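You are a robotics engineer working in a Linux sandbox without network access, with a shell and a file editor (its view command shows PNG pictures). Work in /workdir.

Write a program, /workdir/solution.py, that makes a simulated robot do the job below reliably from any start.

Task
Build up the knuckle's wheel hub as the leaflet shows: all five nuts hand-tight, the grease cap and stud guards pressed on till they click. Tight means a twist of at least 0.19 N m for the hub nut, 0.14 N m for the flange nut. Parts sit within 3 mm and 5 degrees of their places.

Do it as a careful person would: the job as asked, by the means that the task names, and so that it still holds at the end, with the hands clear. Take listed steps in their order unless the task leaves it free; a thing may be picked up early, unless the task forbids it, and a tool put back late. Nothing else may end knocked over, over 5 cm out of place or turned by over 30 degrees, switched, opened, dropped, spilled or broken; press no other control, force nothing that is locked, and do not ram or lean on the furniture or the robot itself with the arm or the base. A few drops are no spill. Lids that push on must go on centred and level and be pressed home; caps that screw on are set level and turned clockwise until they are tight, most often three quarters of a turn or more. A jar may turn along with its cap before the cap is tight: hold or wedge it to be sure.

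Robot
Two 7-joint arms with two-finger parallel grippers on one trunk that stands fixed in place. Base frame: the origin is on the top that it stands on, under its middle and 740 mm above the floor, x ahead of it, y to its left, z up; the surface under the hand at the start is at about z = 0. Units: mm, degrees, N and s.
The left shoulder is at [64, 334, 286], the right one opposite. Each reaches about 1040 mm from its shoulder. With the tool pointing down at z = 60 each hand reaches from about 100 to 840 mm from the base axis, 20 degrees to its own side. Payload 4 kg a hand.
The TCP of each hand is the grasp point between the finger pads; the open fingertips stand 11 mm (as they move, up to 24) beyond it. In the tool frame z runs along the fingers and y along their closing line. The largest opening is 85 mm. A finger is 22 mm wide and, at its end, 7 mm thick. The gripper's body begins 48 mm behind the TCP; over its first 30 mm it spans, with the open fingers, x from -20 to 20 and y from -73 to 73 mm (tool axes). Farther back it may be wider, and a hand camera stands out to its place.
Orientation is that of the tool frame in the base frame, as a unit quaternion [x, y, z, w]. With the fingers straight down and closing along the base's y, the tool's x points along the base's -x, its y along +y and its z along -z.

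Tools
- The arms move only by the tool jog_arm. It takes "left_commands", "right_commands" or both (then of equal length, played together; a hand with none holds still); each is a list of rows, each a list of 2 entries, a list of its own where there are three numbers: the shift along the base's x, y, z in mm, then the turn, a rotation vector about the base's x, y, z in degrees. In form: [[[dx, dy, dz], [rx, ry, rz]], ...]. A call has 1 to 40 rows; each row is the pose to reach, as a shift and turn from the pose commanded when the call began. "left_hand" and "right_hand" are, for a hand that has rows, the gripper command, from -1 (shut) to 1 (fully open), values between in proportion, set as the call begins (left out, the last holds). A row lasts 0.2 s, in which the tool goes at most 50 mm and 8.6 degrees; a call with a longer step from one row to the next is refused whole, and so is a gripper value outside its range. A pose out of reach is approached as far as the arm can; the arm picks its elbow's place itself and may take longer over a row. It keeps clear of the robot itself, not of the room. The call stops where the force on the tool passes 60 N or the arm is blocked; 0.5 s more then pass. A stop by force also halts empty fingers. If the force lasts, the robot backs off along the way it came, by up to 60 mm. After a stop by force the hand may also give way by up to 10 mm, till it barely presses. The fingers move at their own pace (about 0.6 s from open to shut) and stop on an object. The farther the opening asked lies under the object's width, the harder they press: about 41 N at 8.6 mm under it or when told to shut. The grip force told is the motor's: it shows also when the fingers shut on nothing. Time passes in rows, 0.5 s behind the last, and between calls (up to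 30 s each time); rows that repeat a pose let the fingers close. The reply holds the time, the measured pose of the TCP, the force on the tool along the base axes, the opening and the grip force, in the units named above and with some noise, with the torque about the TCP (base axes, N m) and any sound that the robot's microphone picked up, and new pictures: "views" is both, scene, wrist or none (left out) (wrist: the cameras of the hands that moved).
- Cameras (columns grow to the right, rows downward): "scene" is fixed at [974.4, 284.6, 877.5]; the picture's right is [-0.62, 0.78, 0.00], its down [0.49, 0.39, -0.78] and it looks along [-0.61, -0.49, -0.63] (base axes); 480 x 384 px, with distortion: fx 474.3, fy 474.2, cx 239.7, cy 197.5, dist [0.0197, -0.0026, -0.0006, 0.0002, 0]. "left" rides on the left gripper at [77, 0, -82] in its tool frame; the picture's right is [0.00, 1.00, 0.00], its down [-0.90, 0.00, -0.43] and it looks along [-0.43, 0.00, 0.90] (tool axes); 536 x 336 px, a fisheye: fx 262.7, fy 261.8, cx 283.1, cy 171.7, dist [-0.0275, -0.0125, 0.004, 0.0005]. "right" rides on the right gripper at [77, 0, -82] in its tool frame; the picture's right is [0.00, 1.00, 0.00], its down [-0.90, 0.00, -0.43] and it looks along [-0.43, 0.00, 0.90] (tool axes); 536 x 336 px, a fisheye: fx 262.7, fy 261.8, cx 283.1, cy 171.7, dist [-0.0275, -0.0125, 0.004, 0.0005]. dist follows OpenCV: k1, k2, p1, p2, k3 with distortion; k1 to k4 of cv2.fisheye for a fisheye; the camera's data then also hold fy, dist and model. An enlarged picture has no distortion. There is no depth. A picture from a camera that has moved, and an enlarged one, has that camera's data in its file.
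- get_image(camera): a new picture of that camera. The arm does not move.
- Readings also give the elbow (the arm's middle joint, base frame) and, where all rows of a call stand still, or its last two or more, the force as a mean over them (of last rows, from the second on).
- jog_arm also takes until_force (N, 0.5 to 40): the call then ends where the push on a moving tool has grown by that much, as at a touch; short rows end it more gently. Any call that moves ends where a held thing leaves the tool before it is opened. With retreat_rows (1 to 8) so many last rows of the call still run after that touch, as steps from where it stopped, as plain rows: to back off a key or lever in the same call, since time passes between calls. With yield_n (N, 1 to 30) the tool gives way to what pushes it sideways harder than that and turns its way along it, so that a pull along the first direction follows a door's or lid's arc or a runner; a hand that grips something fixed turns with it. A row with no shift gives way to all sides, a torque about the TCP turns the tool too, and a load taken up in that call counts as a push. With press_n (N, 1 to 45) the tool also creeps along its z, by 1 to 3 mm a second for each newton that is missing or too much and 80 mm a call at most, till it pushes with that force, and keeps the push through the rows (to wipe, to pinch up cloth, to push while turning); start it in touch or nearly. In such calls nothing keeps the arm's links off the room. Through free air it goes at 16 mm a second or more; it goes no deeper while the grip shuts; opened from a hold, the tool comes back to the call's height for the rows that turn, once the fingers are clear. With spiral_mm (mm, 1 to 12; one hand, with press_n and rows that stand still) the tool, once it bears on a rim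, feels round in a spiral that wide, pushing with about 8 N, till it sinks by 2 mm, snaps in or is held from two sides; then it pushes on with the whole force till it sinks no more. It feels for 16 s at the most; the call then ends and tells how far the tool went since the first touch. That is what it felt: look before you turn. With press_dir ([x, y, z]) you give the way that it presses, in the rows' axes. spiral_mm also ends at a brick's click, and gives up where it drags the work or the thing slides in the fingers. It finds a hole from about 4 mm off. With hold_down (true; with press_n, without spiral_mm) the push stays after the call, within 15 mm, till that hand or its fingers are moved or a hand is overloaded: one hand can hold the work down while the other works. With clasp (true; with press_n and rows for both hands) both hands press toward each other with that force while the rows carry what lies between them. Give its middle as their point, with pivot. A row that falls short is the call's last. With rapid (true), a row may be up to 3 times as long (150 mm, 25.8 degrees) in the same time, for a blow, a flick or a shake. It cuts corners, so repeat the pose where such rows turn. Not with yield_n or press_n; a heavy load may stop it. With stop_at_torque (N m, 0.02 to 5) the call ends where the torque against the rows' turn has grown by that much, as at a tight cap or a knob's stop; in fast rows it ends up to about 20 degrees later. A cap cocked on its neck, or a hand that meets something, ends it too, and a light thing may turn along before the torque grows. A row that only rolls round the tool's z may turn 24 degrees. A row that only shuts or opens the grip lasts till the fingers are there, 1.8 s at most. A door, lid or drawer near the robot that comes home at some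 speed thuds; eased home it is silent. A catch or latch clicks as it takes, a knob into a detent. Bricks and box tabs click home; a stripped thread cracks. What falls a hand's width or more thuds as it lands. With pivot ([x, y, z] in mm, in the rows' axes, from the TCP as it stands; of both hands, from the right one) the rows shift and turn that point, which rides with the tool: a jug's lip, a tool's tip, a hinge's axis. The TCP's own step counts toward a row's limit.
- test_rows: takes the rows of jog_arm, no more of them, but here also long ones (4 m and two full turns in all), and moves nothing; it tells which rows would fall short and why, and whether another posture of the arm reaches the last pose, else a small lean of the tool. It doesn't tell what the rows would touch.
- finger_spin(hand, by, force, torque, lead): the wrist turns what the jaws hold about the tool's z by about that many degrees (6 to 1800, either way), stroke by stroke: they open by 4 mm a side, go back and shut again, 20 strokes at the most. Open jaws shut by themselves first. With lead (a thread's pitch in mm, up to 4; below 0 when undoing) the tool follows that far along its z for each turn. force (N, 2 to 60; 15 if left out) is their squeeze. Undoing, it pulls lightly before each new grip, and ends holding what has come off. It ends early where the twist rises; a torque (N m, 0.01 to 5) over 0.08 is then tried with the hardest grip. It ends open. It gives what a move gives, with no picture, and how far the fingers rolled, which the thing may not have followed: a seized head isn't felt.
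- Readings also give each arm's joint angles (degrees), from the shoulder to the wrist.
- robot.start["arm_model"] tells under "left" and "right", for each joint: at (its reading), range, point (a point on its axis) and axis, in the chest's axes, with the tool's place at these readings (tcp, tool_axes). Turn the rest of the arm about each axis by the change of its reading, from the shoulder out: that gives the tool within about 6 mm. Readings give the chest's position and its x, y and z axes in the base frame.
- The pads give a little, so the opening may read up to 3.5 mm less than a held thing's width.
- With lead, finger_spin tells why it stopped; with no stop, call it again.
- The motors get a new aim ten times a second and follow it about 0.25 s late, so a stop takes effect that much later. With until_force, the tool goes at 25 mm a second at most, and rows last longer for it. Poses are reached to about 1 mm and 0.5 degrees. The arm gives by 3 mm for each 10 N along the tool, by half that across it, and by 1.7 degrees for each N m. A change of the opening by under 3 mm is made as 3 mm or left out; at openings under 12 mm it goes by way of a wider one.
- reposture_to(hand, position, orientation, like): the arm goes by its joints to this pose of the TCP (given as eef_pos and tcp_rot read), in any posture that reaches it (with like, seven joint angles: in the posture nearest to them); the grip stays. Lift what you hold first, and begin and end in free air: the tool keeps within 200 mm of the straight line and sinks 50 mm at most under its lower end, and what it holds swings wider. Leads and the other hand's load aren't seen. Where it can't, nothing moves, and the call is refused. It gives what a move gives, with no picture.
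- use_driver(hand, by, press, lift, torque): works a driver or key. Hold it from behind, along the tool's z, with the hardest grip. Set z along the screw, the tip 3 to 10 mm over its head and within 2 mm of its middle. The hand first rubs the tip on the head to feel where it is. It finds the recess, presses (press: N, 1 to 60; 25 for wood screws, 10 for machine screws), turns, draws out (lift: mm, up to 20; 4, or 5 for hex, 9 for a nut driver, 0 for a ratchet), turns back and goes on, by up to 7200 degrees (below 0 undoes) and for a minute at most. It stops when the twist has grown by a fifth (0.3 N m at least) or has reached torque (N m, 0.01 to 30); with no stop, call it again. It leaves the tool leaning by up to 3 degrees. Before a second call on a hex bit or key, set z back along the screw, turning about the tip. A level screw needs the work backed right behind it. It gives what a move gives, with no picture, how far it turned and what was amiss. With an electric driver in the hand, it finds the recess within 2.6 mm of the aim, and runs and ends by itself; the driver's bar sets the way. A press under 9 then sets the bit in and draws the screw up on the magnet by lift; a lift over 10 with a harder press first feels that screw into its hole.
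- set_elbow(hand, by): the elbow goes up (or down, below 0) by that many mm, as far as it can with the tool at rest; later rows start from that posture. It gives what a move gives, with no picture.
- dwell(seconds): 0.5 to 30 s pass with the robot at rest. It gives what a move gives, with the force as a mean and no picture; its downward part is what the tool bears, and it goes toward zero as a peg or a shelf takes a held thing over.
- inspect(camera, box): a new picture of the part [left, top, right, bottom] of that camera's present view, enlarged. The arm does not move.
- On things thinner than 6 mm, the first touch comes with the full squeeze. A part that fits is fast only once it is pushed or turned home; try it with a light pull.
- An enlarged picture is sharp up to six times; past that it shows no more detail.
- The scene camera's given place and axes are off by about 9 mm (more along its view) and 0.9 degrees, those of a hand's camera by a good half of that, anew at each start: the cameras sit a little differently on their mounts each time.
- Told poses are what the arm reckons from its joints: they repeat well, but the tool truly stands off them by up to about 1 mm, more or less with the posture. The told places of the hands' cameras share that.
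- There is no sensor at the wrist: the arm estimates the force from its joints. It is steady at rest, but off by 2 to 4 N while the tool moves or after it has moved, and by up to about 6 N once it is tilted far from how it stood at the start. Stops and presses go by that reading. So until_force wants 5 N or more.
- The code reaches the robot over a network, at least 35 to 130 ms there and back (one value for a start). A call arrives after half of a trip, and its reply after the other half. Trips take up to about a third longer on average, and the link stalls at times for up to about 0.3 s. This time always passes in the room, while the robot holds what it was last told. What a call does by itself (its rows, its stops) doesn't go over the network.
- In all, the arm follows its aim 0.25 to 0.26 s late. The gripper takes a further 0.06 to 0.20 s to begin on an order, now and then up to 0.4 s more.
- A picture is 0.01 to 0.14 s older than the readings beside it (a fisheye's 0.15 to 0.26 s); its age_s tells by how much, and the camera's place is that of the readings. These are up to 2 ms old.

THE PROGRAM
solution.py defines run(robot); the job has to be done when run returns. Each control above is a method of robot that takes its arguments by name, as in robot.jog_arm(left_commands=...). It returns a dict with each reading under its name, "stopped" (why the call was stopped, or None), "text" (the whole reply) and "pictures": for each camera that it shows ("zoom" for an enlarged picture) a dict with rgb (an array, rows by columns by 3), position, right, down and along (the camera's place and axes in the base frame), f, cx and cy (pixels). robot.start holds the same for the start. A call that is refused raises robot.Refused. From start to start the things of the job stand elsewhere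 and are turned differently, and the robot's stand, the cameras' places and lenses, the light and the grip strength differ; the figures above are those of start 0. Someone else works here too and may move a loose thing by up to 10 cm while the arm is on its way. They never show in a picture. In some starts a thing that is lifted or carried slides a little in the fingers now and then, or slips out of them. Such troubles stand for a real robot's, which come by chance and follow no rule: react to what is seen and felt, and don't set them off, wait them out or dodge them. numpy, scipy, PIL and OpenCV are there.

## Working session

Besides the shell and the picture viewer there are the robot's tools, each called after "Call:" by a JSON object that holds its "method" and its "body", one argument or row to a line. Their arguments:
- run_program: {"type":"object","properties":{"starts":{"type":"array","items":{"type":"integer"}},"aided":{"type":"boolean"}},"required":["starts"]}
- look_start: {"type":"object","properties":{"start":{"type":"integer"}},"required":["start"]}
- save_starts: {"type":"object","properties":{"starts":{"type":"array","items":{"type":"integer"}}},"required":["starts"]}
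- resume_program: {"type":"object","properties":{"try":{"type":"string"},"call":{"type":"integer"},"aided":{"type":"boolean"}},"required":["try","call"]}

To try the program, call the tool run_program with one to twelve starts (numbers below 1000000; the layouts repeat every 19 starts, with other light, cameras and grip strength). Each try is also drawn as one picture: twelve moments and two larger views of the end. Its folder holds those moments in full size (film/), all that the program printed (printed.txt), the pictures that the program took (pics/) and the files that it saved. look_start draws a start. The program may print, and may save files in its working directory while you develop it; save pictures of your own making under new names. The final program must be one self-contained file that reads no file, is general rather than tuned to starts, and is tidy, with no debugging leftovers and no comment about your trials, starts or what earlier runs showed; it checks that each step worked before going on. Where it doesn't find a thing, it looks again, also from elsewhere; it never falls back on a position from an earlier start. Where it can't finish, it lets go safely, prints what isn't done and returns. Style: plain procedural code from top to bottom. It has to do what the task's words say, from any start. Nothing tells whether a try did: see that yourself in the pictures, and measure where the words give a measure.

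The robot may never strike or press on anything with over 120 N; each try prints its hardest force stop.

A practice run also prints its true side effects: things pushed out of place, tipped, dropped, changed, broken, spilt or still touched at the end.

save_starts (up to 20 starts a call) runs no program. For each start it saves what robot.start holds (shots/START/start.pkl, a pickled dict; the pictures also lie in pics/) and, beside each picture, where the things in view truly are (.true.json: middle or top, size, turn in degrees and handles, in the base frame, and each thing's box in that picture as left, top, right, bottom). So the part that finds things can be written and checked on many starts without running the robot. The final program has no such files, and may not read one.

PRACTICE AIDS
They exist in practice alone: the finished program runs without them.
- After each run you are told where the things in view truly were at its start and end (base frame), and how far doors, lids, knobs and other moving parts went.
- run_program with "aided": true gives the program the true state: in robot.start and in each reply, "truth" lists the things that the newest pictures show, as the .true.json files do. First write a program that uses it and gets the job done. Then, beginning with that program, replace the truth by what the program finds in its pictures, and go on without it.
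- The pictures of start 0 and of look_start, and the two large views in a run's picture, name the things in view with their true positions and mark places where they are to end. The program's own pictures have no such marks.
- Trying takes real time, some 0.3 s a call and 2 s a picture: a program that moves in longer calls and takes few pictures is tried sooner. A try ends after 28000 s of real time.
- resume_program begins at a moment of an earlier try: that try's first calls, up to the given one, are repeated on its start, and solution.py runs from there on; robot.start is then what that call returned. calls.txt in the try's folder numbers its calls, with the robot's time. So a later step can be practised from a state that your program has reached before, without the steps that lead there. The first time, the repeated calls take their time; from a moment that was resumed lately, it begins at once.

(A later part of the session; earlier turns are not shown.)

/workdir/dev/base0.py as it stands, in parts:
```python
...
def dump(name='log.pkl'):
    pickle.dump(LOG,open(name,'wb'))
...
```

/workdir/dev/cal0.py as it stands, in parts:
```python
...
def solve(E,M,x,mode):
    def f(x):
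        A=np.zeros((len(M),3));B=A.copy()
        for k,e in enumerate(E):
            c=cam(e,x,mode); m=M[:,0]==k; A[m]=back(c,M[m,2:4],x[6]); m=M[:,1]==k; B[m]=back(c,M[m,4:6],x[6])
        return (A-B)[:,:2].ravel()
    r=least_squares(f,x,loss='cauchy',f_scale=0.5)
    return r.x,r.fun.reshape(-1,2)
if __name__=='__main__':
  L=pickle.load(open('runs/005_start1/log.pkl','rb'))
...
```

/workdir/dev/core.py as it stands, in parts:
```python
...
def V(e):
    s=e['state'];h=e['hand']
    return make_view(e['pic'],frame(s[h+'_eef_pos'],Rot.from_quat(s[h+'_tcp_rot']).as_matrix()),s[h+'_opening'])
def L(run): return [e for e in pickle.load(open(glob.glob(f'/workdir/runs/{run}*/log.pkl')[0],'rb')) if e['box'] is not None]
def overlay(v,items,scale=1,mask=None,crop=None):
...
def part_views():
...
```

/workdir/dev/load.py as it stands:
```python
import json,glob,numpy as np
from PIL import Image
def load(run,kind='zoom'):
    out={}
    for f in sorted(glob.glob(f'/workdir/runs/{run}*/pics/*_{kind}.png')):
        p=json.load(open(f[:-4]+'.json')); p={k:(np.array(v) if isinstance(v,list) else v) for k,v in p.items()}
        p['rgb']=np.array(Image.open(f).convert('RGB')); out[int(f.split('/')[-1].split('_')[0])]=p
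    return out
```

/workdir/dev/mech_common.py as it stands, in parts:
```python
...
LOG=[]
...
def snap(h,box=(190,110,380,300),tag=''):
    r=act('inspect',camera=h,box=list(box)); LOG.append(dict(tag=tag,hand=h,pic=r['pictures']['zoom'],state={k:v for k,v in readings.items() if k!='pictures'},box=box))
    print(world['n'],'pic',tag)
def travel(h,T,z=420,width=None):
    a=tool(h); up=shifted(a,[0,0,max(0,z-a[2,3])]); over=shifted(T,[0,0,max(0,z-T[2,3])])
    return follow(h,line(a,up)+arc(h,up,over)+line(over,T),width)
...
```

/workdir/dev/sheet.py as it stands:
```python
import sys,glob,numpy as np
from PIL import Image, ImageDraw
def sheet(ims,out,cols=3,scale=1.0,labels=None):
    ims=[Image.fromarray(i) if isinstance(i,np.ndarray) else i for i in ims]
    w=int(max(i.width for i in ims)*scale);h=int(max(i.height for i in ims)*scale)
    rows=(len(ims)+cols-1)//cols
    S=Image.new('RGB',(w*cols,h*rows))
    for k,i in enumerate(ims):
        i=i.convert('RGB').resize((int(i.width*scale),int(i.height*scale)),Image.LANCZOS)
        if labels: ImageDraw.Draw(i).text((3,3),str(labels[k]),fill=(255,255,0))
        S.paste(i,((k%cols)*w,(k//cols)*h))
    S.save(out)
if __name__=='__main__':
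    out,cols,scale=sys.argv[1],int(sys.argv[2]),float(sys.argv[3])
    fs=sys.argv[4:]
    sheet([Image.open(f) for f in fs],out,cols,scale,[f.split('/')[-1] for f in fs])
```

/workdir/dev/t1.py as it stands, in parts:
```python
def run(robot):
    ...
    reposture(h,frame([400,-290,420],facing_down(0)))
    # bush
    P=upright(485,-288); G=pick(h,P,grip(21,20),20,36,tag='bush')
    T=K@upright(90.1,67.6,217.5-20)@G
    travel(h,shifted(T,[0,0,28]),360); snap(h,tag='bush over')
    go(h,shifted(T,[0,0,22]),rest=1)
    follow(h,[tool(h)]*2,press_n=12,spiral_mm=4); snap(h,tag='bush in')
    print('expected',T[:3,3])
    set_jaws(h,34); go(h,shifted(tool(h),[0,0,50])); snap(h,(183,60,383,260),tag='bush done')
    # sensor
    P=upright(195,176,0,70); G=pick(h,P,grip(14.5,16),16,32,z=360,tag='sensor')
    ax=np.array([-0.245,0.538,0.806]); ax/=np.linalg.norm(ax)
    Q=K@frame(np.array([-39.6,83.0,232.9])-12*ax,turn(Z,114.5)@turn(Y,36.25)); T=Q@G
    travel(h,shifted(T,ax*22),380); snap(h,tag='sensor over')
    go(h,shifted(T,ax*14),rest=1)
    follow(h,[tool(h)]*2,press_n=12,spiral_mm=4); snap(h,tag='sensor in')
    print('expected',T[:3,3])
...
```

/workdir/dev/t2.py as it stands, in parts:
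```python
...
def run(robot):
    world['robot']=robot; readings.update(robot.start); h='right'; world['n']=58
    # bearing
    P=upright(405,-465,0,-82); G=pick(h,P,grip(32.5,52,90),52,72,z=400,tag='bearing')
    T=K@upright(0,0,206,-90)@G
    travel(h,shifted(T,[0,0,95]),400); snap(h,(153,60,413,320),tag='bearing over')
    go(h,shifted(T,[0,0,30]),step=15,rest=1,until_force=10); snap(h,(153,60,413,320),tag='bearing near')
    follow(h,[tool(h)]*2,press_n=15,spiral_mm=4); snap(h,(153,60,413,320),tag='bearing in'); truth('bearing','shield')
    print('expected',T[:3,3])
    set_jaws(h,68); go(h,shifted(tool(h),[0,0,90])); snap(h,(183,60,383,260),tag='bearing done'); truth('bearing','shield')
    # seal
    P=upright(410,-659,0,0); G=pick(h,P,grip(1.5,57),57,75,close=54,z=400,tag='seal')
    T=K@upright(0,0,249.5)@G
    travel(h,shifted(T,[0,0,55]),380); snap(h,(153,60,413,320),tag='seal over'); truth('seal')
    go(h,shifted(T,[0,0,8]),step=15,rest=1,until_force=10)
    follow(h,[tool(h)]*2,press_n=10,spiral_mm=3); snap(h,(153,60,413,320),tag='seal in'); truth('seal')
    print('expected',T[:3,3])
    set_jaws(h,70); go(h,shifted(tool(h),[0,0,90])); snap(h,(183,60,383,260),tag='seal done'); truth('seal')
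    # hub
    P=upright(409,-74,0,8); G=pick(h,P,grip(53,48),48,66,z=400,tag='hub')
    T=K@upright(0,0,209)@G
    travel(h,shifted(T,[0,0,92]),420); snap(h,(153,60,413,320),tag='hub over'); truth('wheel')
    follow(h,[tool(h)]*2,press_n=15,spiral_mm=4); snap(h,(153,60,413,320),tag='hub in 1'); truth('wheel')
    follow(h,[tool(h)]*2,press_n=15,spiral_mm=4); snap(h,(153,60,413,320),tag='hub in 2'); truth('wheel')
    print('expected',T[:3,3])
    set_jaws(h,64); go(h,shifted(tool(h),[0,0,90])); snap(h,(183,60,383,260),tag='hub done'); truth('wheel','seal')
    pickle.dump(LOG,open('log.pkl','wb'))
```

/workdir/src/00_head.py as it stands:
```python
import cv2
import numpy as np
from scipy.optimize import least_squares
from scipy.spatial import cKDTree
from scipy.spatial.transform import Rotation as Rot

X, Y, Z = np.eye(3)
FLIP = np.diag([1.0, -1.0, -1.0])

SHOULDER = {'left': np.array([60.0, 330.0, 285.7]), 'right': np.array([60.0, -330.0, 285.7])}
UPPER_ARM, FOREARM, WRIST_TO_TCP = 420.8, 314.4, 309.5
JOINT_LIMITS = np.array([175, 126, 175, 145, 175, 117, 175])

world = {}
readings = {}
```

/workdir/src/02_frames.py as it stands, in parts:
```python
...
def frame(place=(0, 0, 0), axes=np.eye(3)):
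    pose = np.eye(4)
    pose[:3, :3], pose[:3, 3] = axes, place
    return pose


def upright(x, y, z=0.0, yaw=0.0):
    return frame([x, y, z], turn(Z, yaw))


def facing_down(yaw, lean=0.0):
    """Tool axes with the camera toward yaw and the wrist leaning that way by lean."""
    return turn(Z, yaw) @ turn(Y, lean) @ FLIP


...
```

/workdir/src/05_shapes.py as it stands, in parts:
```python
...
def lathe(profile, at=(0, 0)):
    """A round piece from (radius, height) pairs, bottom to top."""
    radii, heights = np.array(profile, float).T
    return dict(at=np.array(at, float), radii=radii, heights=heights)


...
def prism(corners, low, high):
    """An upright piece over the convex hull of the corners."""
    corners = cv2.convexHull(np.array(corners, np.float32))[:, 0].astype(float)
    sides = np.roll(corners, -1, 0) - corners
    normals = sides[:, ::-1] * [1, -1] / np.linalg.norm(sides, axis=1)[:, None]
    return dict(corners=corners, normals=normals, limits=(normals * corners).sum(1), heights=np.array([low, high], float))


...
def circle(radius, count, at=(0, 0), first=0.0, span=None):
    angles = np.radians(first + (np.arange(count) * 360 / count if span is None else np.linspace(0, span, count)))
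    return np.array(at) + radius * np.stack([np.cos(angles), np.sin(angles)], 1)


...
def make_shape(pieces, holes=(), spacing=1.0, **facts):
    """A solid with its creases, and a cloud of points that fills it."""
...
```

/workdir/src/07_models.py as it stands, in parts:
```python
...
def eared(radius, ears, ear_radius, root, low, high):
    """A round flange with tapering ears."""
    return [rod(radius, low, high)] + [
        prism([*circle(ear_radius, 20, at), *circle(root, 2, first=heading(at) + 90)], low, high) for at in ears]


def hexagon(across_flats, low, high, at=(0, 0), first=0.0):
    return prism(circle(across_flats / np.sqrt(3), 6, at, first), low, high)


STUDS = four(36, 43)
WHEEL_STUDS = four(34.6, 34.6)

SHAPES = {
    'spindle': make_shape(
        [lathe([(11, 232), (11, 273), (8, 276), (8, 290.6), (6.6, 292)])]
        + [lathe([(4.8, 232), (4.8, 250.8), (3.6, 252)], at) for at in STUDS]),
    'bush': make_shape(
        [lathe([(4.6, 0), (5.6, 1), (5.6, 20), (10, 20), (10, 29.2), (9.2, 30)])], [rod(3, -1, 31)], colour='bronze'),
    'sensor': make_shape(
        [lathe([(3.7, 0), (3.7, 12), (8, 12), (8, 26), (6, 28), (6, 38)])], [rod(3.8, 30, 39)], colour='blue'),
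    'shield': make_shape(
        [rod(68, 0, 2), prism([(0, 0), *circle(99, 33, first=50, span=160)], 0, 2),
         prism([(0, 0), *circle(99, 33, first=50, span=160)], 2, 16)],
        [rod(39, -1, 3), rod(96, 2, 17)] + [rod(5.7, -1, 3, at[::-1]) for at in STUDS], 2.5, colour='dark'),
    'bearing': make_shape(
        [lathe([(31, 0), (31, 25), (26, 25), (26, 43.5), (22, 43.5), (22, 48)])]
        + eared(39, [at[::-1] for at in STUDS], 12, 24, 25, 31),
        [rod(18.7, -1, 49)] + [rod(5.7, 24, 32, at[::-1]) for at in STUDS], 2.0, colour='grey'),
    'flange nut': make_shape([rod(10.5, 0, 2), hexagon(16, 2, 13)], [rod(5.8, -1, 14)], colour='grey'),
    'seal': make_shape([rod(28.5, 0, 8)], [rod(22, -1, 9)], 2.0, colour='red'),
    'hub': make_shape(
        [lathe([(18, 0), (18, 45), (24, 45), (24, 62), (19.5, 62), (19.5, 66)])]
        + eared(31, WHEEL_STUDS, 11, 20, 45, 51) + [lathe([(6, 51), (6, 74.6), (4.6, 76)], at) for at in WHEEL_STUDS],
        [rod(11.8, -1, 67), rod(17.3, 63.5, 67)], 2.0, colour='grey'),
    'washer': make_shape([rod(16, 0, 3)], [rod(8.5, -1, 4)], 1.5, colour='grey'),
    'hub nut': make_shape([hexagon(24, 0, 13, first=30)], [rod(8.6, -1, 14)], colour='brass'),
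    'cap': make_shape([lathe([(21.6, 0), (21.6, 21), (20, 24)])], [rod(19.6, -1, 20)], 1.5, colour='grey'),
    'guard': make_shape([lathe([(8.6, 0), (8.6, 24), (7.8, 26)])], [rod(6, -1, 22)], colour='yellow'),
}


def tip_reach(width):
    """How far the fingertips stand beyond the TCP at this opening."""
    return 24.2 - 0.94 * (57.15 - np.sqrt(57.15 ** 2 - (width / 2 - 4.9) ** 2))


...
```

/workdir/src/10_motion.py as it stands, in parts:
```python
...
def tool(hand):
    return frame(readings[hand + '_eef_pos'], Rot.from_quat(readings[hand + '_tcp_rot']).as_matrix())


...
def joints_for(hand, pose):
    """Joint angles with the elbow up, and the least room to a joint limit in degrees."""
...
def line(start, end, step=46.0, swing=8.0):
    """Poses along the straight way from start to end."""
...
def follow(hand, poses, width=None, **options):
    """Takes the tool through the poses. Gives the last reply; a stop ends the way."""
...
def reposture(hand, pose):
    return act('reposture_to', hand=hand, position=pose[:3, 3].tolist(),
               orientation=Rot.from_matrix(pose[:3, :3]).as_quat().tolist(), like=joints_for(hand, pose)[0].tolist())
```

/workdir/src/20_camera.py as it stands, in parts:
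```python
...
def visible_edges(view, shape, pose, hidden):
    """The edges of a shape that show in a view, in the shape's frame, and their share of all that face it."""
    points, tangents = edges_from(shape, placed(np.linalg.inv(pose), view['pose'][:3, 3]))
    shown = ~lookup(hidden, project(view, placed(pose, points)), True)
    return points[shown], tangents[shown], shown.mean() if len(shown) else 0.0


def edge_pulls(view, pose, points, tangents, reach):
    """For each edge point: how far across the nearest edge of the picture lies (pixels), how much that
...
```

View /workdir/v/a.png

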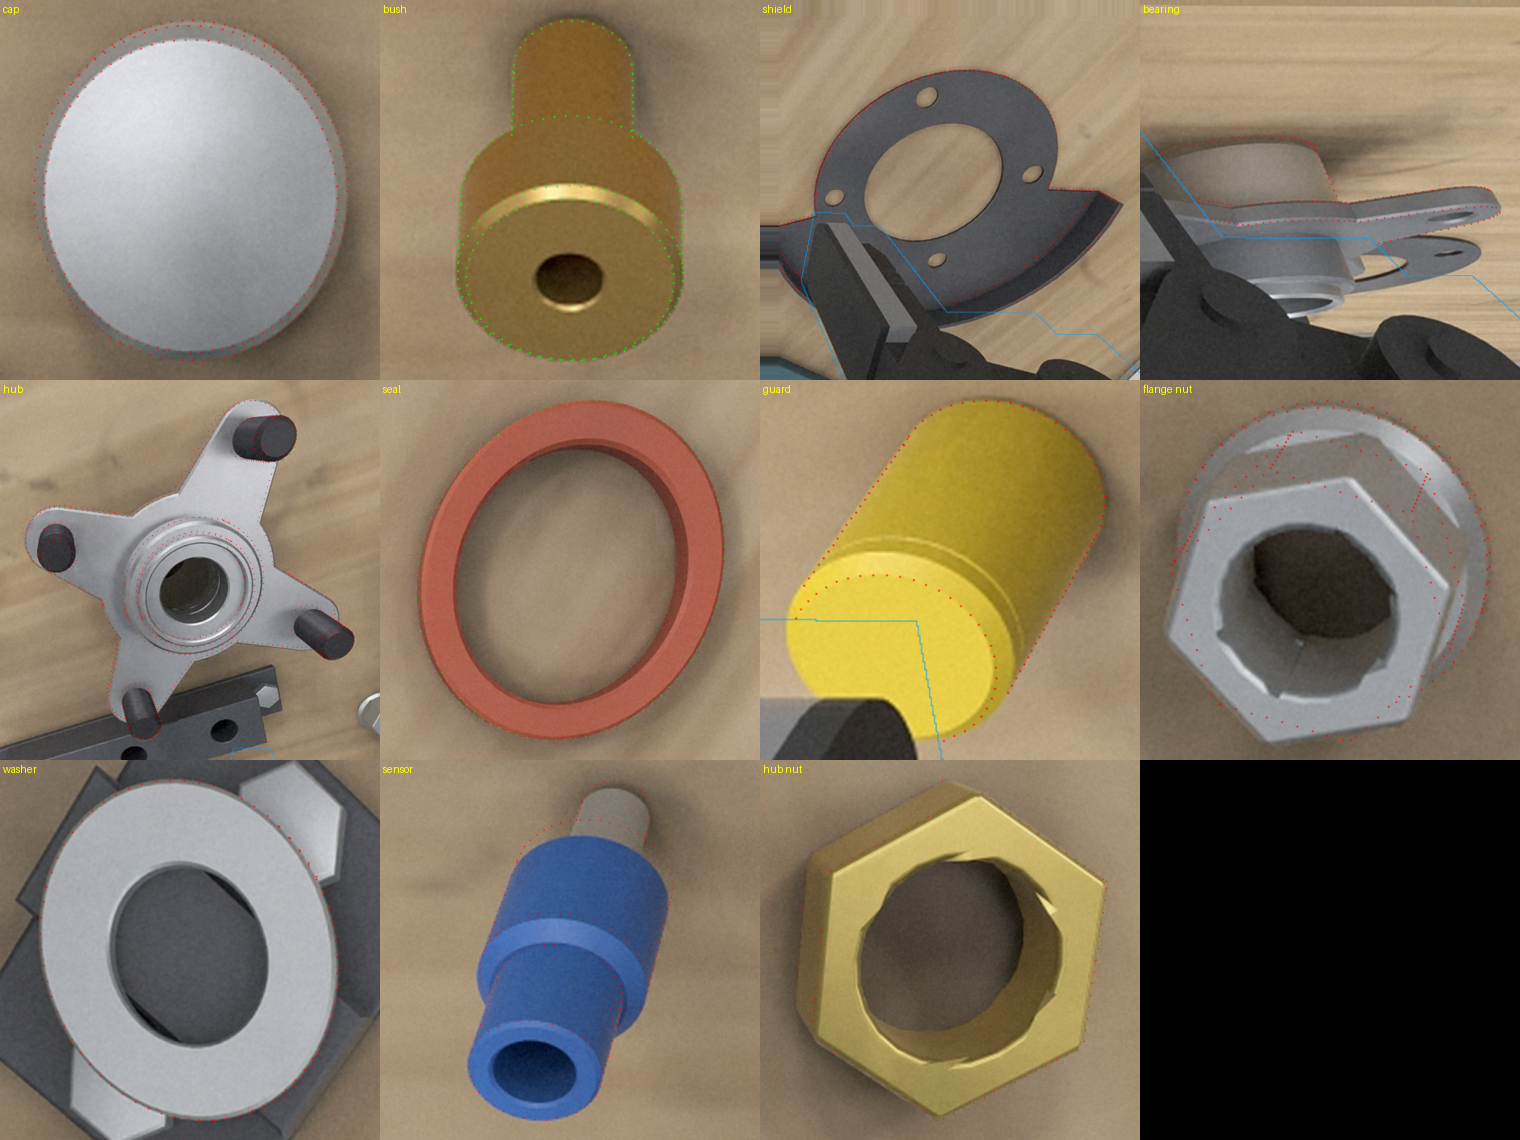

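```bash
cd /workdir; python3 - <<'E'
s=open('src/07_models.py').read()
a=s.index("SHAPES = {"); b=s.index("def tip_reach")
new='''SHAPES = {
    'spindle': make_shape(
        [lathe([(11, 232), (11, 273), (8, 276), (8, 290.6), (6.6, 292)])]
        + [lathe([(4.8, 232), (4.8, 250.8), (3.6, 252)], at) for at in STUDS]),
    'bush': make_shape(
        [lathe([(4.6, 0), (5.6, 1), (5.6, 20), (10, 20), (10, 29.2), (9.2, 30)])], [rod(3, 0, 30)], colour='bronze'),
    'sensor': make_shape(
        [lathe([(3.7, 0), (3.7, 14), (8, 14), (8, 26), (6, 28), (6, 38)])], [rod(3.8, 30, 38)], colour='blue'),
    'shield': make_shape(
        [rod(68, 0, 2), prism([(0, 0), *circle(99, 33, first=50, span=160)], 0, 16)],
        [rod(39, 0, 2), rod(96, 2, 16)] + [rod(5.7, 0, 2, at[::-1]) for at in STUDS], 2.5, colour='dark'),
    'bearing': make_shape(
        [lathe([(31, 0), (31, 25), (26, 25), (26, 42.7), (25.2, 43.5), (22, 43.5), (22, 47.2), (21.2, 48)])]
        + eared(39, [at[::-1] for at in STUDS], 12, 24, 25, 31),
        [rod(18.7, 0, 48)] + [rod(5.7, 25, 31, at[::-1]) for at in STUDS], 2.0, colour='grey'),
    'flange nut': make_shape([rod(10.5, 0, 2), hexagon(16, 2, 13, first=30)], [rod(5.8, 0, 13)], colour='grey'),
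    'seal': make_shape([rod(28.5, 0, 8)], [rod(22, 0, 8)], 2.0, colour='red'),
    'hub': make_shape(
        [lathe([(18, 0), (18, 45), (24, 45), (24, 61), (23, 62), (19.5, 62), (19.5, 66)])]
        + eared(31, WHEEL_STUDS, 11, 20, 45, 51) + [lathe([(6, 51), (6, 74.6), (4.6, 76)], at) for at in WHEEL_STUDS],
        [rod(11.8, 0, 63.5), rod(17.3, 63.5, 66)], 2.0, colour='grey'),
    'washer': make_shape([rod(16, 0, 3)], [rod(8.5, 0, 3)], 1.5, colour='grey'),
    'hub nut': make_shape([hexagon(24, 0, 13, first=30)], [rod(8.6, 0, 13)], colour='brass'),
    'cap': make_shape([lathe([(21.6, 0), (21.6, 21), (20, 24)])], [rod(19.6, 0, 20)], 1.5, colour='grey'),
    'guard': make_shape([lathe([(8.6, 0), (8.6, 23), (8, 25)])], [rod(6, 0, 22)], colour='yellow'),
}


'''
open('src/07_models.py','w').write(s[:a]+new+s[b:])
E
cat > dev/rings.py <<'E'
exec(open('/workdir/dev/core.py').read())
def rings(name,items,reach=(4,3,2.5)):
    sh=SHAPES[name]; keys={}; rows=[]
    for vi,(v,P) in enumerate(items):
        p,t,_=visible_edges(v,sh,P,v['fingers'])
        pull,w,slope=edge_pulls(v,P,p,t,reach[0])
        slope=slope@P[:3,:3]
        for a,b,pu,ww,sl in zip(p,t,pull,w,slope):
            best=None
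            for kind,pc in [('s',x) for x in sh['pieces']]+[('h',x) for x in sh['holes']]:
                if 'radii' in pc:
                    d=a[:2]-pc['at']; r=np.hypot(*d); off=np.hypot(*pc['at'])>1
                    if abs(b[2])>.9:
                        if abs(r-np.interp(a[2],pc['heights'],pc['radii']))<1e-3: best=((kind,off,round(r,1),-1),d/r)
                    elif (np.hypot(pc['radii']-r,pc['heights']-a[2])<1e-3).any(): best=((kind,off,round(r,1),round(a[2],1)),d/r)
            if best is None:
                n=np.cross(b,Z)[:2]; 
                if abs(b[2])>.9: continue
                best=(('p',0,0,round(a[2],1)),n)
            k=keys.setdefault(best[0],len(keys)); rows.append((vi,k,pu,ww,sl,sl[:2]@best[1],sl[2],np.cross(a-sh['middle'],sl)))
    nv=len(items); A=np.zeros((len(rows),6*nv+2*len(keys))); b=np.zeros(len(rows)); w=b.copy(); cnt=np.zeros(len(keys))
    for i,(vi,k,pu,ww,sl,sr,sz,rot) in enumerate(rows):
        A[i,6*vi:6*vi+3]=sl; A[i,6*vi+3:6*vi+6]=rot; A[i,6*nv+2*k]=sr; A[i,6*nv+2*k+1]=sz; b[i]=pu; w[i]=ww; cnt[k]+=ww
    sig=np.r_[np.tile([1,1,1,.01,.01,.01],nv),np.tile([.5,.5],len(keys))]; x=np.zeros(len(sig))
    for it in range(10):
        t=.3*w/(1+((b-A@x)/max(.7,3-it*.5))**2); x=np.linalg.solve(A.T@(A*t[:,None])+np.diag(sig**-2),A.T@(t*b))
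    print(name,len(items),' '.join(f"{k[0]}{'*' if k[1] else ''}({k[2]},{k[3]}):{x[6*nv+2*i]:+.2f},{x[6*nv+2*i+1]:+.2f}[{cnt[i]:.0f}]" for k,i in sorted(keys.items()) if cnt[i]>12))
if __name__=='__main__':
    PV=part_views(); PV['spindle']=[(V(e),upright(315,-300)) for e in L('005') if e['tag']=='K']+[(V(e),upright(315,-300)) for e in L('010') if e['tag']=='bush side']
    PV['bearing']+=[(V(e),upright(308,-298,227,-95)) for e in L('012') if e['tag'] in('bearing in','bearing done')]+[(V(e),upright(405,-465,0,-82)) for e in L('012') if e['tag'] in('bearing grip',)]
    PV['hub']+=[(V(e),upright(409,-74,0,8)) for e in L('012') if e['tag'] in('hub grip',)]+[(V(e),upright(314,-300,300,89)) for e in L('012') if e['tag'] in('hub over',)]+[(V(e),upright(315,-300,235,91)) for e in L('012') if e['tag'] in('hub done',)]
    PV['bush']+=[(V(e),upright(405,-234,205)) for e in L('011')+L('009') if e['tag'] in('bush side','bush done')]+[(V(e),upright(485,-288,0)) for e in L('009') if e['tag'] in('bush grip',)]
    PV['sensor']+=[(V(e),upright(195,176,0)) for e in L('009') if e['tag'] in('sensor grip',)]
    ims=[];lab=[]
    for k,l in PV.items():
        it=[]
        for v,P in l:
            Q,q=fit(v,SHAPES[k],P,[3,3,1,.3,.3,3],v['fingers'],4); Q,q=fit(v,SHAPES[k],Q,[1,1,1,.3,.3,1],v['fingers'],1)
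            if q>0.3: it.append((v,Q,q))
        print(np.round([i[2] for i in it],2),end=' '); rings(k,[i[:2] for i in it])
        if k in sys.argv:
            for v,Q,q in it[-2:]: ims.append(overlay(v,[(k,Q)],3,v['fingers'],700))
    if ims: sheet(ims,'/workdir/v/a.png',2)
E
python3 dev/rings.py bearing hub
```

```text
[0.87 0.6  0.62 0.59] cap 4 s(20.0,24.0):-0.01,+0.04[299] s(21.6,-1):+0.00,-0.00[79] s(21.6,0.0):-0.12,+0.07[81] s(21.6,21.0):+0.05,-0.03[233]
[0.74 0.74 0.64 0.85 0.81] bush 5 h(3.0,30.0):+0.19,+0.06[90] s(5.6,-1):+0.07,-0.00[69] s(5.6,1.0):+0.02,-0.03[73] s(9.2,30.0):+0.03,+0.03[255] s(10.0,-1):-0.04,+0.00[72] s(10.0,20.0):-0.07,+0.03[143] s(10.0,29.2):+0.04,-0.03[257]
[0.84 0.78 0.83] shield 3 h(39.0,0.0):-0.26,+0.26[157] h(39.0,2.0):-0.06,-0.18[258] h(96.0,2.0):+0.66,+0.47[178] h(96.0,16.0):+0.71,-0.20[183] h*(5.7,0.0):-0.23,+0.14[82] h*(5.7,2.0):+0.01,-0.22[167] p(0,0.0):+0.18,+0.07[68] p(0,16.0):+0.24,-0.01[166] s(68.0,0.0):-0.13,+0.05[155] s(68.0,2.0):-0.19,-0.28[275]
[0.74 0.54 0.52 0.61 0.57 0.56 0.41] bearing 7 h(18.7,0.0):+0.14,+0.15[61] h(18.7,48.0):-0.27,+0.10[285] h*(5.7,25.0):+0.20,+0.52[113] h*(5.7,31.0):-0.04,-0.51[313] p(0,25.0):-0.17,+0.09[363] p(0,31.0):+0.06,-0.48[799] s(21.2,48.0):+0.08,+0.07[336] s(22.0,-1):-0.46,+0.00[16] s(22.0,43.5):-0.61,-0.21[101] s(22.0,47.2):-0.04,-0.38[320] s(25.2,43.5):+0.38,+0.02[340] s(26.0,-1):-0.02,-0.00[48] s(26.0,42.7):-0.33,+0.83[328] s(31.0,-1):+0.15,+0.00[15] s(31.0,0.0):-0.17,-0.15[76] s(39.0,25.0):+0.63,+0.07[130] s(39.0,31.0):+0.18,+0.18[273]
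[0.54 0.41 0.56 0.47 0.47 0.43 0.44 0.54] hub 8 h(11.8,0.0):-0.31,-0.10[14] h(11.8,63.5):-0.32,-0.14[169] h(17.3,63.5):+0.08,+0.45[138] h(17.3,66.0):-0.22,-0.09[263] p(0,45.0):-0.36,+0.20[242] p(0,51.0):+0.02,+0.47[737] s(18.0,-1):-0.14,+0.00[50] s(18.0,0.0):-0.00,-0.02[78] s(19.5,-1):-0.62,-0.00[19] s(19.5,62.0):-0.62,-0.31[89] s(19.5,66.0):-0.42,-0.05[284] s(23.0,62.0):-0.05,+0.05[275] s(24.0,-1):-0.98,-0.00[29] s(24.0,61.0):-0.14,-0.05[274] s(31.0,45.0):-0.46,+0.25[53] s(31.0,51.0):-0.16,+0.39[142] s*(4.6,76.0):-0.01,-0.08[244] s*(6.0,-1):-0.09,-0.00[478] s*(6.0,51.0):-0.33,-0.32[160] s*(6.0,74.6):-0.05,-0.44[267]
[0.77 0.69 0.66] seal 3 h(22.0,0.0):+0.08,+0.07[112] h(22.0,8.0):-0.11,-0.40[207] s(28.5,-1):+0.10,+0.00[16] s(28.5,0.0):+0.00,+0.77[110] s(28.5,8.0):+0.07,-0.39[267]
[0.63 0.62 0.59] guard 3 s(8.0,25.0):+0.01,-0.02[57] s(8.6,-1):+0.00,+0.00[138] s(8.6,0.0):+0.01,+0.02[85]
[0.5  0.39 0.37 0.56] flange nut 4 h(5.8,0.0):-0.12,+0.18[30] h(5.8,13.0):-0.08,+0.09[139] p(0,2.0):+0.37,+0.18[87] p(0,13.0):+0.09,+0.12[207] s(10.5,-1):+0.00,+0.00[16] s(10.5,0.0):+0.03,+0.16[121] s(10.5,2.0):+0.00,-0.76[137]
[0.75 0.8  0.81] washer 3 h(8.5,0.0):+0.15,-0.16[56] h(8.5,3.0):-0.03,+0.14[105] s(16.0,0.0):-0.12,-0.06[87] s(16.0,3.0):+0.01,+0.06[200]
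[0.65 0.61 0.77] sensor 3 h(3.8,38.0):-0.03,-0.16[69] s(3.7,-1):+0.08,+0.00[25] s(3.7,0.0):+0.02,-0.10[37] s(6.0,-1):+0.06,-0.00[59] s(6.0,28.0):+0.12,+0.06[56] s(6.0,38.0):+0.06,-0.29[101] s(8.0,-1):+0.05,-0.00[48] s(8.0,14.0):+0.05,+0.19[71] s(8.0,26.0):+0.07,+0.44[85]
[0.7 0.7] hub nut 2 h(8.6,0.0):-0.12,+0.28[55] h(8.6,13.0):-0.06,-0.26[105] p(0,0.0):+0.06,+0.04[55] p(0,13.0):+0.01,-0.09[162]
[0.62 0.6  0.62 0.62 0.59 0.6 ] spindle 6 s(6.6,292.0):-0.01,+0.25[227] s(8.0,-1):-0.03,+0.00[158] s(8.0,276.0):+0.02,-0.01[119] s(8.0,290.6):-0.10,-0.08[250] s(11.0,-1):+0.04,-0.00[473] s(11.0,232.0):+0.11,+0.15[110] s(11.0,273.0):+0.23,-0.78[180] s*(3.6,252.0):-0.01,+0.28[446] s*(4.8,-1):+0.17,-0.00[674] s*(4.8,232.0):+0.27,+0.35[299] s*(4.8,250.8):+0.18,-0.42[543]
```

View /workdir/v/a.png

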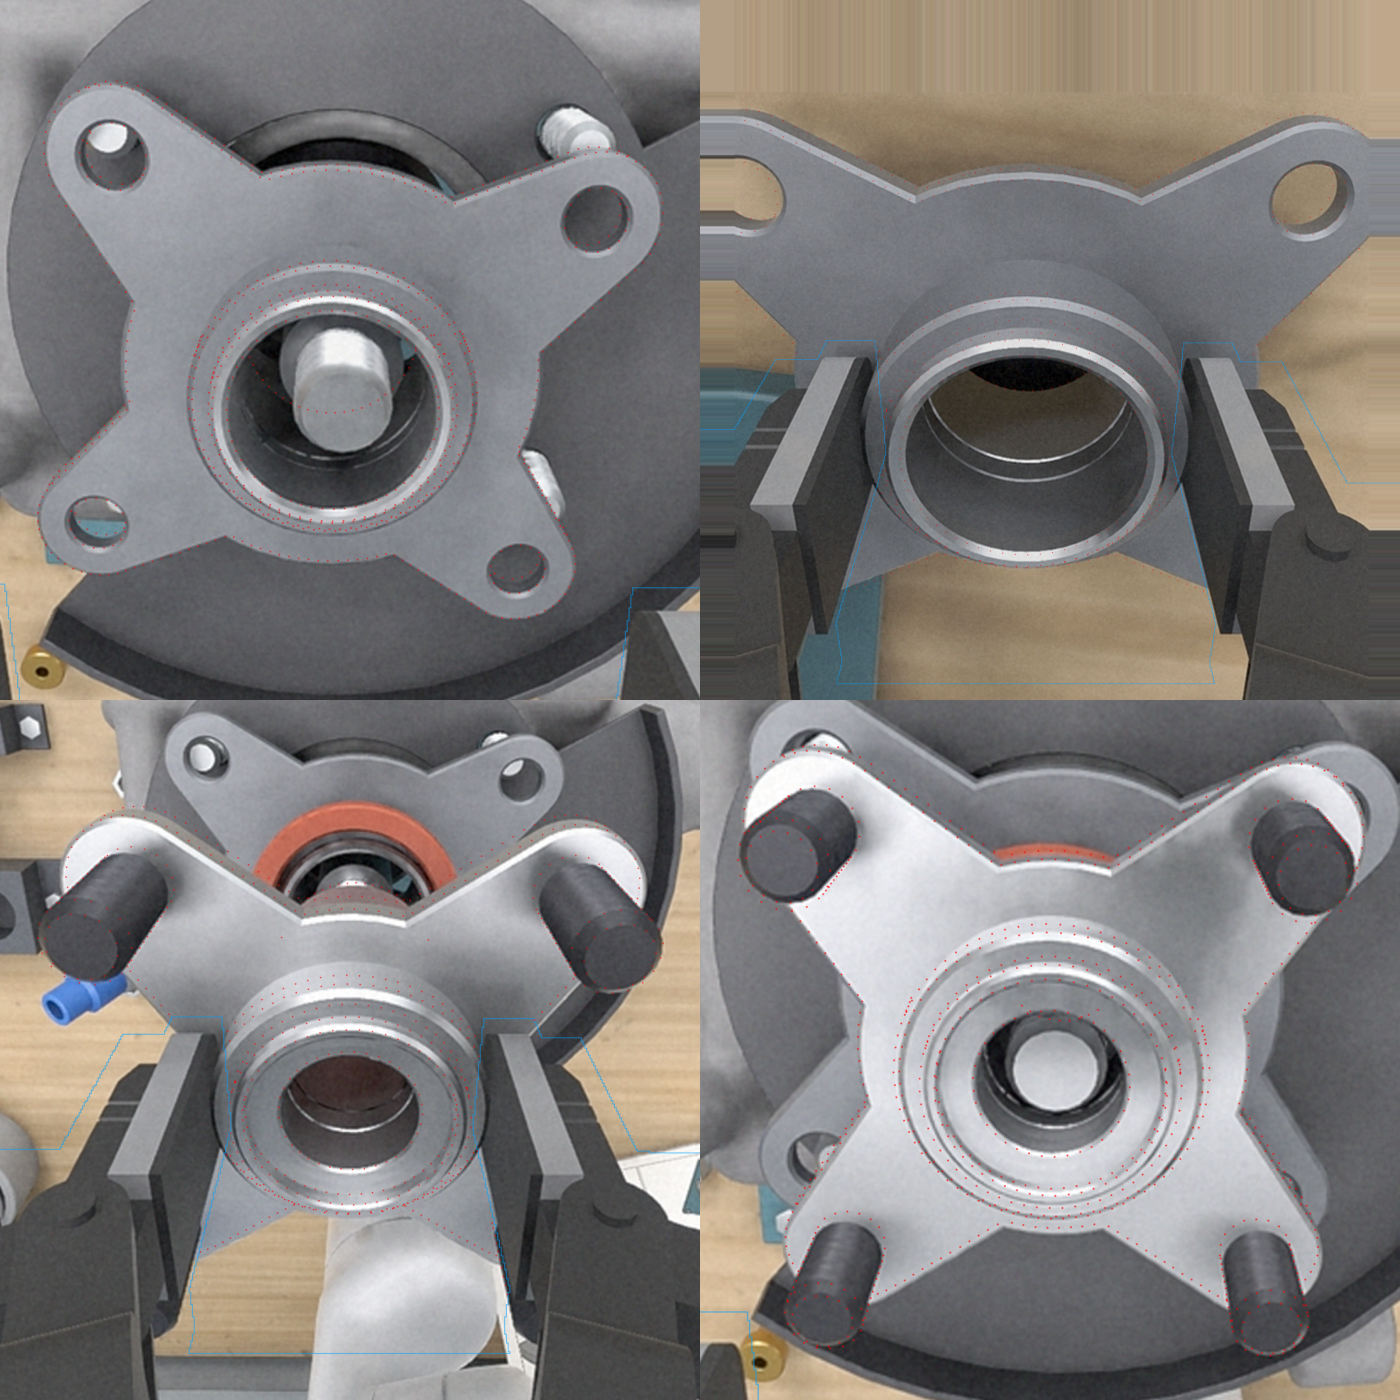

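```bash
cd /workdir; python3 - <<'E'
s=open('src/07_models.py').read()
for a,b in [("[(11, 232), (11, 273), (8, 276), (8, 290.6), (6.6, 292)]","[(11, 232), (11, 272.3), (8, 275.8), (8, 290.3), (6.6, 292)]"),
("[(4.8, 232), (4.8, 250.8), (3.6, 252)]","[(5, 232), (5, 250.2), (3.6, 252)]"),("rod(3, 0, 30)","rod(3.2, 0, 30)"),
("(8, 26), (6, 28), (6, 38)]","(8, 26.4), (6, 28), (6, 38)]"),("rod(96, 2, 16)","rod(96.8, 2, 16)"),("circle(99, 33","circle(99.2, 33"),
("(26, 42.7), (25.2, 43.5), (22, 43.5), (22, 47.2), (21.2, 48)","(26, 43), (25.2, 44), (21.7, 44), (21.7, 47.2), (21.1, 48)"),
("12, 24, 25, 31)","12, 24, 25.3, 30.6)"),("rod(18.7, 0, 48)] + [rod(5.7, 25, 31,","rod(18.5, 0, 48)] + [rod(5.7, 25.3, 30.6,"),
("(31, 25), (26, 25)","(31, 25.3), (26, 25.3)"),
("rod(10.5, 0, 2), hexagon(16, 2, 13","rod(10.5, 0, 1.4), hexagon(16.2, 1.4, 13"),
("(24, 45), (24, 61), (23, 62), (19.5, 62), (19.5, 66)","(23, 45), (23, 61.2), (22.2, 62), (19, 62), (19, 66)"),
("eared(31, WHEEL_STUDS, 11, 20, 45, 51)","eared(30.6, WHEEL_STUDS, 10.2, 19.5, 45, 51.5)"),("[(6, 51), (6, 74.6)","[(6, 51.5), (6, 74.3)"),
("rod(11.8, 0, 63.5), rod(17.3, 63.5, 66)","rod(11.5, 0, 64), rod(17.2, 64, 66)"),
]:
    assert a in s,a; s=s.replace(a,b)
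open('src/07_models.py','w').write(s)
E
python3 dev/rings.py | grep -E 'hub|bearing|spindle' | cut -c1-700
cat > dev/t3.py <<'E'
import time
def run(robot):
    t0=time.time()
    world['robot']=robot; readings.update(robot.start); h='right'
    reposture('left',frame([220,540,400],facing_down(55)))
    reposture(h,frame([330,-260,470],facing_down(0)))
    follow(h,[tool(h)]); snap(h,(133,0,433,215),'K0')
    r=readings['pictures']['zoom']
    ky={2:-200,8:-250,17:-250}.get(START%19,-300) if False else -300
    for x,y,z,yaw,lean in [(330,-560,400,-40,0),(190,-640,400,-70,0),(400,-640,400,-45,0),(480,-300,400,5,5),(430,-60,400,35,0),(410,110,390,52,0),(170,130,400,75,0),(180,-90,400,60,0),(300,-90,360,80,15),(190,-270,400,100,0)]:
        travel(h,frame([x,y,z],facing_down(yaw,lean)),400); snap(h,(173,0,393,210),'S')
    print('wall',time.time()-t0)
    pickle.dump(LOG,open('log.pkl','wb'))
E
cat src/00_head.py src/02_frames.py src/10_motion.py dev/mech_common.py dev/t3.py > solution.py
python3 - <<'E'
exec(open('/workdir/dev/core.py').read())
for x,y,z,yaw,lean in [(330,-260,470,0,0),(330,-560,400,-40,0),(190,-640,400,-70,0),(400,-640,400,-45,0),(480,-300,400,5,5),(430,-60,400,35,0),(410,110,390,52,0),(170,130,400,75,0),(180,-90,400,60,0),(300,-90,360,80,15),(190,-270,400,100,0)]:
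    print(joints_for('right',frame([x,y,z],facing_down(yaw,lean))))
print(joints_for('left',frame([220,540,400],facing_down(55))))
E
```

```text
[0.68 0.59 0.5  0.64 0.56 0.64 0.55] bearing 7 h(18.5,0.0):+0.20,+0.18[58] h(18.5,48.0):-0.12,-0.12[292] h*(5.7,25.3):+0.08,+0.40[122] h*(5.7,30.6):-0.06,-0.32[314] p(0,25.3):-0.03,+0.22[370] p(0,30.6):+0.14,-0.31[794] s(21.1,48.0):+0.16,-0.05[340] s(21.7,-1):-0.23,-0.00[20] s(21.7,44.0):-0.47,-0.35[148] s(21.7,47.2):-0.18,+0.30[314] s(25.2,44.0):+0.39,-0.38[371] s(26.0,-1):+0.02,-0.00[46] s(26.0,43.0):-0.19,+0.47[336] s(31.0,-1):+0.06,+0.00[16] s(31.0,0.0):+0.04,-0.05[96] s(39.0,25.3):-0.16,-0.24[129] s(39.0,30.6):+0.19,+0.41[272]
[0.54 0.55 0.6  0.39 0.56 0.46 0.58 0.61] hub 8 h(11.5,64.0):-0.10,-0.22[180] h(17.2,64.0):-0.01,-0.35[147] h(17.2,66.0):-0.04,-0.02[265] p(0,45.0):+0.05,+0.96[337] p(0,51.5):+0.33,+0.45[661] s(18.0,-1):-0.15,-0.00[48] s(18.0,0.0):-0.09,+0.00[86] s(19.0,-1):-0.16,+0.00[20] s(19.0,62.0):-0.28,+0.18[97] s(19.0,66.0):+0.00,-0.60[288] s(22.2,62.0):+0.06,-0.08[276] s(23.0,-1):-0.03,+0.00[39] s(23.0,61.2):-0.18,+0.03[275] s(30.6,45.0):-0.26,+0.35[63] s(30.6,51.5):-0.08,+0.45[152] s*(4.6,76.0):-0.02,-0.21[284] s*(6.0,-1):-0.07,+0.00[437] s*(6.0,51.5):-0.28,-0.04[167] s*(6.0,74.3):-0.07,-0.42[297]
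[0.7 0.7] hub nut 2 h(8.6,0.0):-0.12,+0.28[55] h(8.6,13.0):-0.06,-0.26[105] p(0,0.0):+0.06,+0.04[55] p(0,13.0):+0.01,-0.09[162]
[0.66 0.66 0.7  0.67 0.66 0.71] spindle 6 s(6.6,292.0):-0.01,+0.19[227] s(8.0,-1):-0.02,-0.00[148] s(8.0,275.8):+0.04,+0.09[124] s(8.0,290.3):-0.12,+0.02[250] s(11.0,-1):+0.04,+0.00[463] s(11.0,232.0):+0.11,+0.14[109] s(11.0,272.3):+0.27,-1.30[202] s*(3.6,252.0):-0.01,+0.21[446] s*(5.0,-1):-0.03,-0.00[639] s*(5.0,232.0):+0.09,+0.27[314] s*(5.0,250.2):-0.01,+0.09[559]
(array([ 14.53,  -3.63,   0.  ,  80.05,  -0.  , 103.58, -14.53]), np.float64(13.415405271736219))
(array([-40.43,   5.5 ,   0.  ,  83.6 ,  -0.  ,  90.9 ,   0.43]), np.float64(26.100379300620062))
(array([-67.25,   2.97,   0.  ,  86.38,  -0.  ,  90.65,  -2.75]), np.float64(26.350530838231975))
(array([-42.36,  20.46,   0.  ,  64.15,  -0.  ,  95.39,  -2.64]), np.float64(21.607141993660107))
(array([ 4.14, 18.65,  0.  , 66.99,  0.08, 99.36,  0.87]), np.float64(17.638310998587627))
(array([36.12, 20.15,  0.  , 64.6 , -0.  , 95.25, -1.12]), np.float64(21.752290792163464))
(array([ 51.5 ,  37.93,   0.  ,  36.97,  -0.  , 105.1 ,   0.5 ]), np.float64(11.899932527947882))
(array([76.55, 22.42,  0.  , 61.22, -0.  , 96.36, -1.55]), np.float64(20.64285419756922))
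(array([63.43, -6.28,  0.  , 95.27, -0.  , 91.01, -3.43]), np.float64(25.993193810083582))
(array([51.47, 13.1 ,  0.  , 83.59,  7.15, 96.51, 28.52]), np.float64(20.48806972093064))
(array([ 24.78, -23.66,   0.  , 106.65,  -0.  ,  97.01,  75.22]), np.float64(19.989746420628435))
(array([-52.7 ,  -6.87,   0.  ,  95.77,   0.  ,  91.1 ,  -2.3 ]), np.float64(25.902622448081303))
```

```bash
cd /workdir; sed -i 's/(18, 45), (23, 45)/(18, 46), (23, 46)/; s/19.5, 45, 51.5)/19.5, 46, 52)/; s/\[(6, 51.5), (6, 74.3)/[(6, 52), (6, 74.2)/; s/(11, 272.3)/(11, 271)/; s/(19, 62), (19, 66)/(19, 62), (19, 65.7)/; s/rod(17.2, 64, 66)/rod(17.2, 64, 65.7)/' src/07_models.py
cat > /tmp/a.py <<'E'
import pickle,numpy as np,cv2,sys
sys.path.insert(0,'/workdir/dev')
from sheet import sheet
ims=[]
print([[int(pickle.load(open(f'shots/{k}/start.pkl','rb'))[h+'_elbow'][0]) for h in('left','right')] for k in range(19)])
for k in (0,1,2,5,8,12):
    p=pickle.load(open(f'shots/{k}/start.pkl','rb'))['pictures']['scene']
    xs=np.arange(700,-500,-4.);ys=np.arange(800,-1100,-4.)
    X=np.stack([xs[:,None]+0*ys,ys[None]+0*xs[:,None],0*xs[:,None]*ys],-1)-p['position']
    u=(p['cx']+p['f']*(X@p['right'])/(X@p['along'])).astype(np.float32);v=(p['cy']+p['f']*(X@p['down'])/(X@p['along'])).astype(np.float32)
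    im=cv2.remap(p['rgb'],u,v,cv2.INTER_LINEAR)
    for x in (600,400,200,0,-200,-400): cv2.line(im,(0,(700-x)//4),(480,(700-x)//4),(0,255,0) if x else (255,0,0)); cv2.putText(im,str(x),(0,(700-x)//4),0,.35,(255,255,255))
    for y in (400,0,-400,-800): cv2.line(im,((800-y)//4,0),((800-y)//4,300),(0,255,0) if y else (255,0,0))
    ims.append(im)
sheet(ims,'v/a.png',3)
E
python3 /tmp/a.py
```

```text
[[236, 12], [245, 26], [110, 68], [222, 111], [150, 57], [251, 115], [181, 19], [243, 82], [236, 51], [244, 47], [169, 60], [253, 51], [163, 2], [245, 26], [246, 142], [191, 84], [182, 157], [158, 61], [245, 113]]
```

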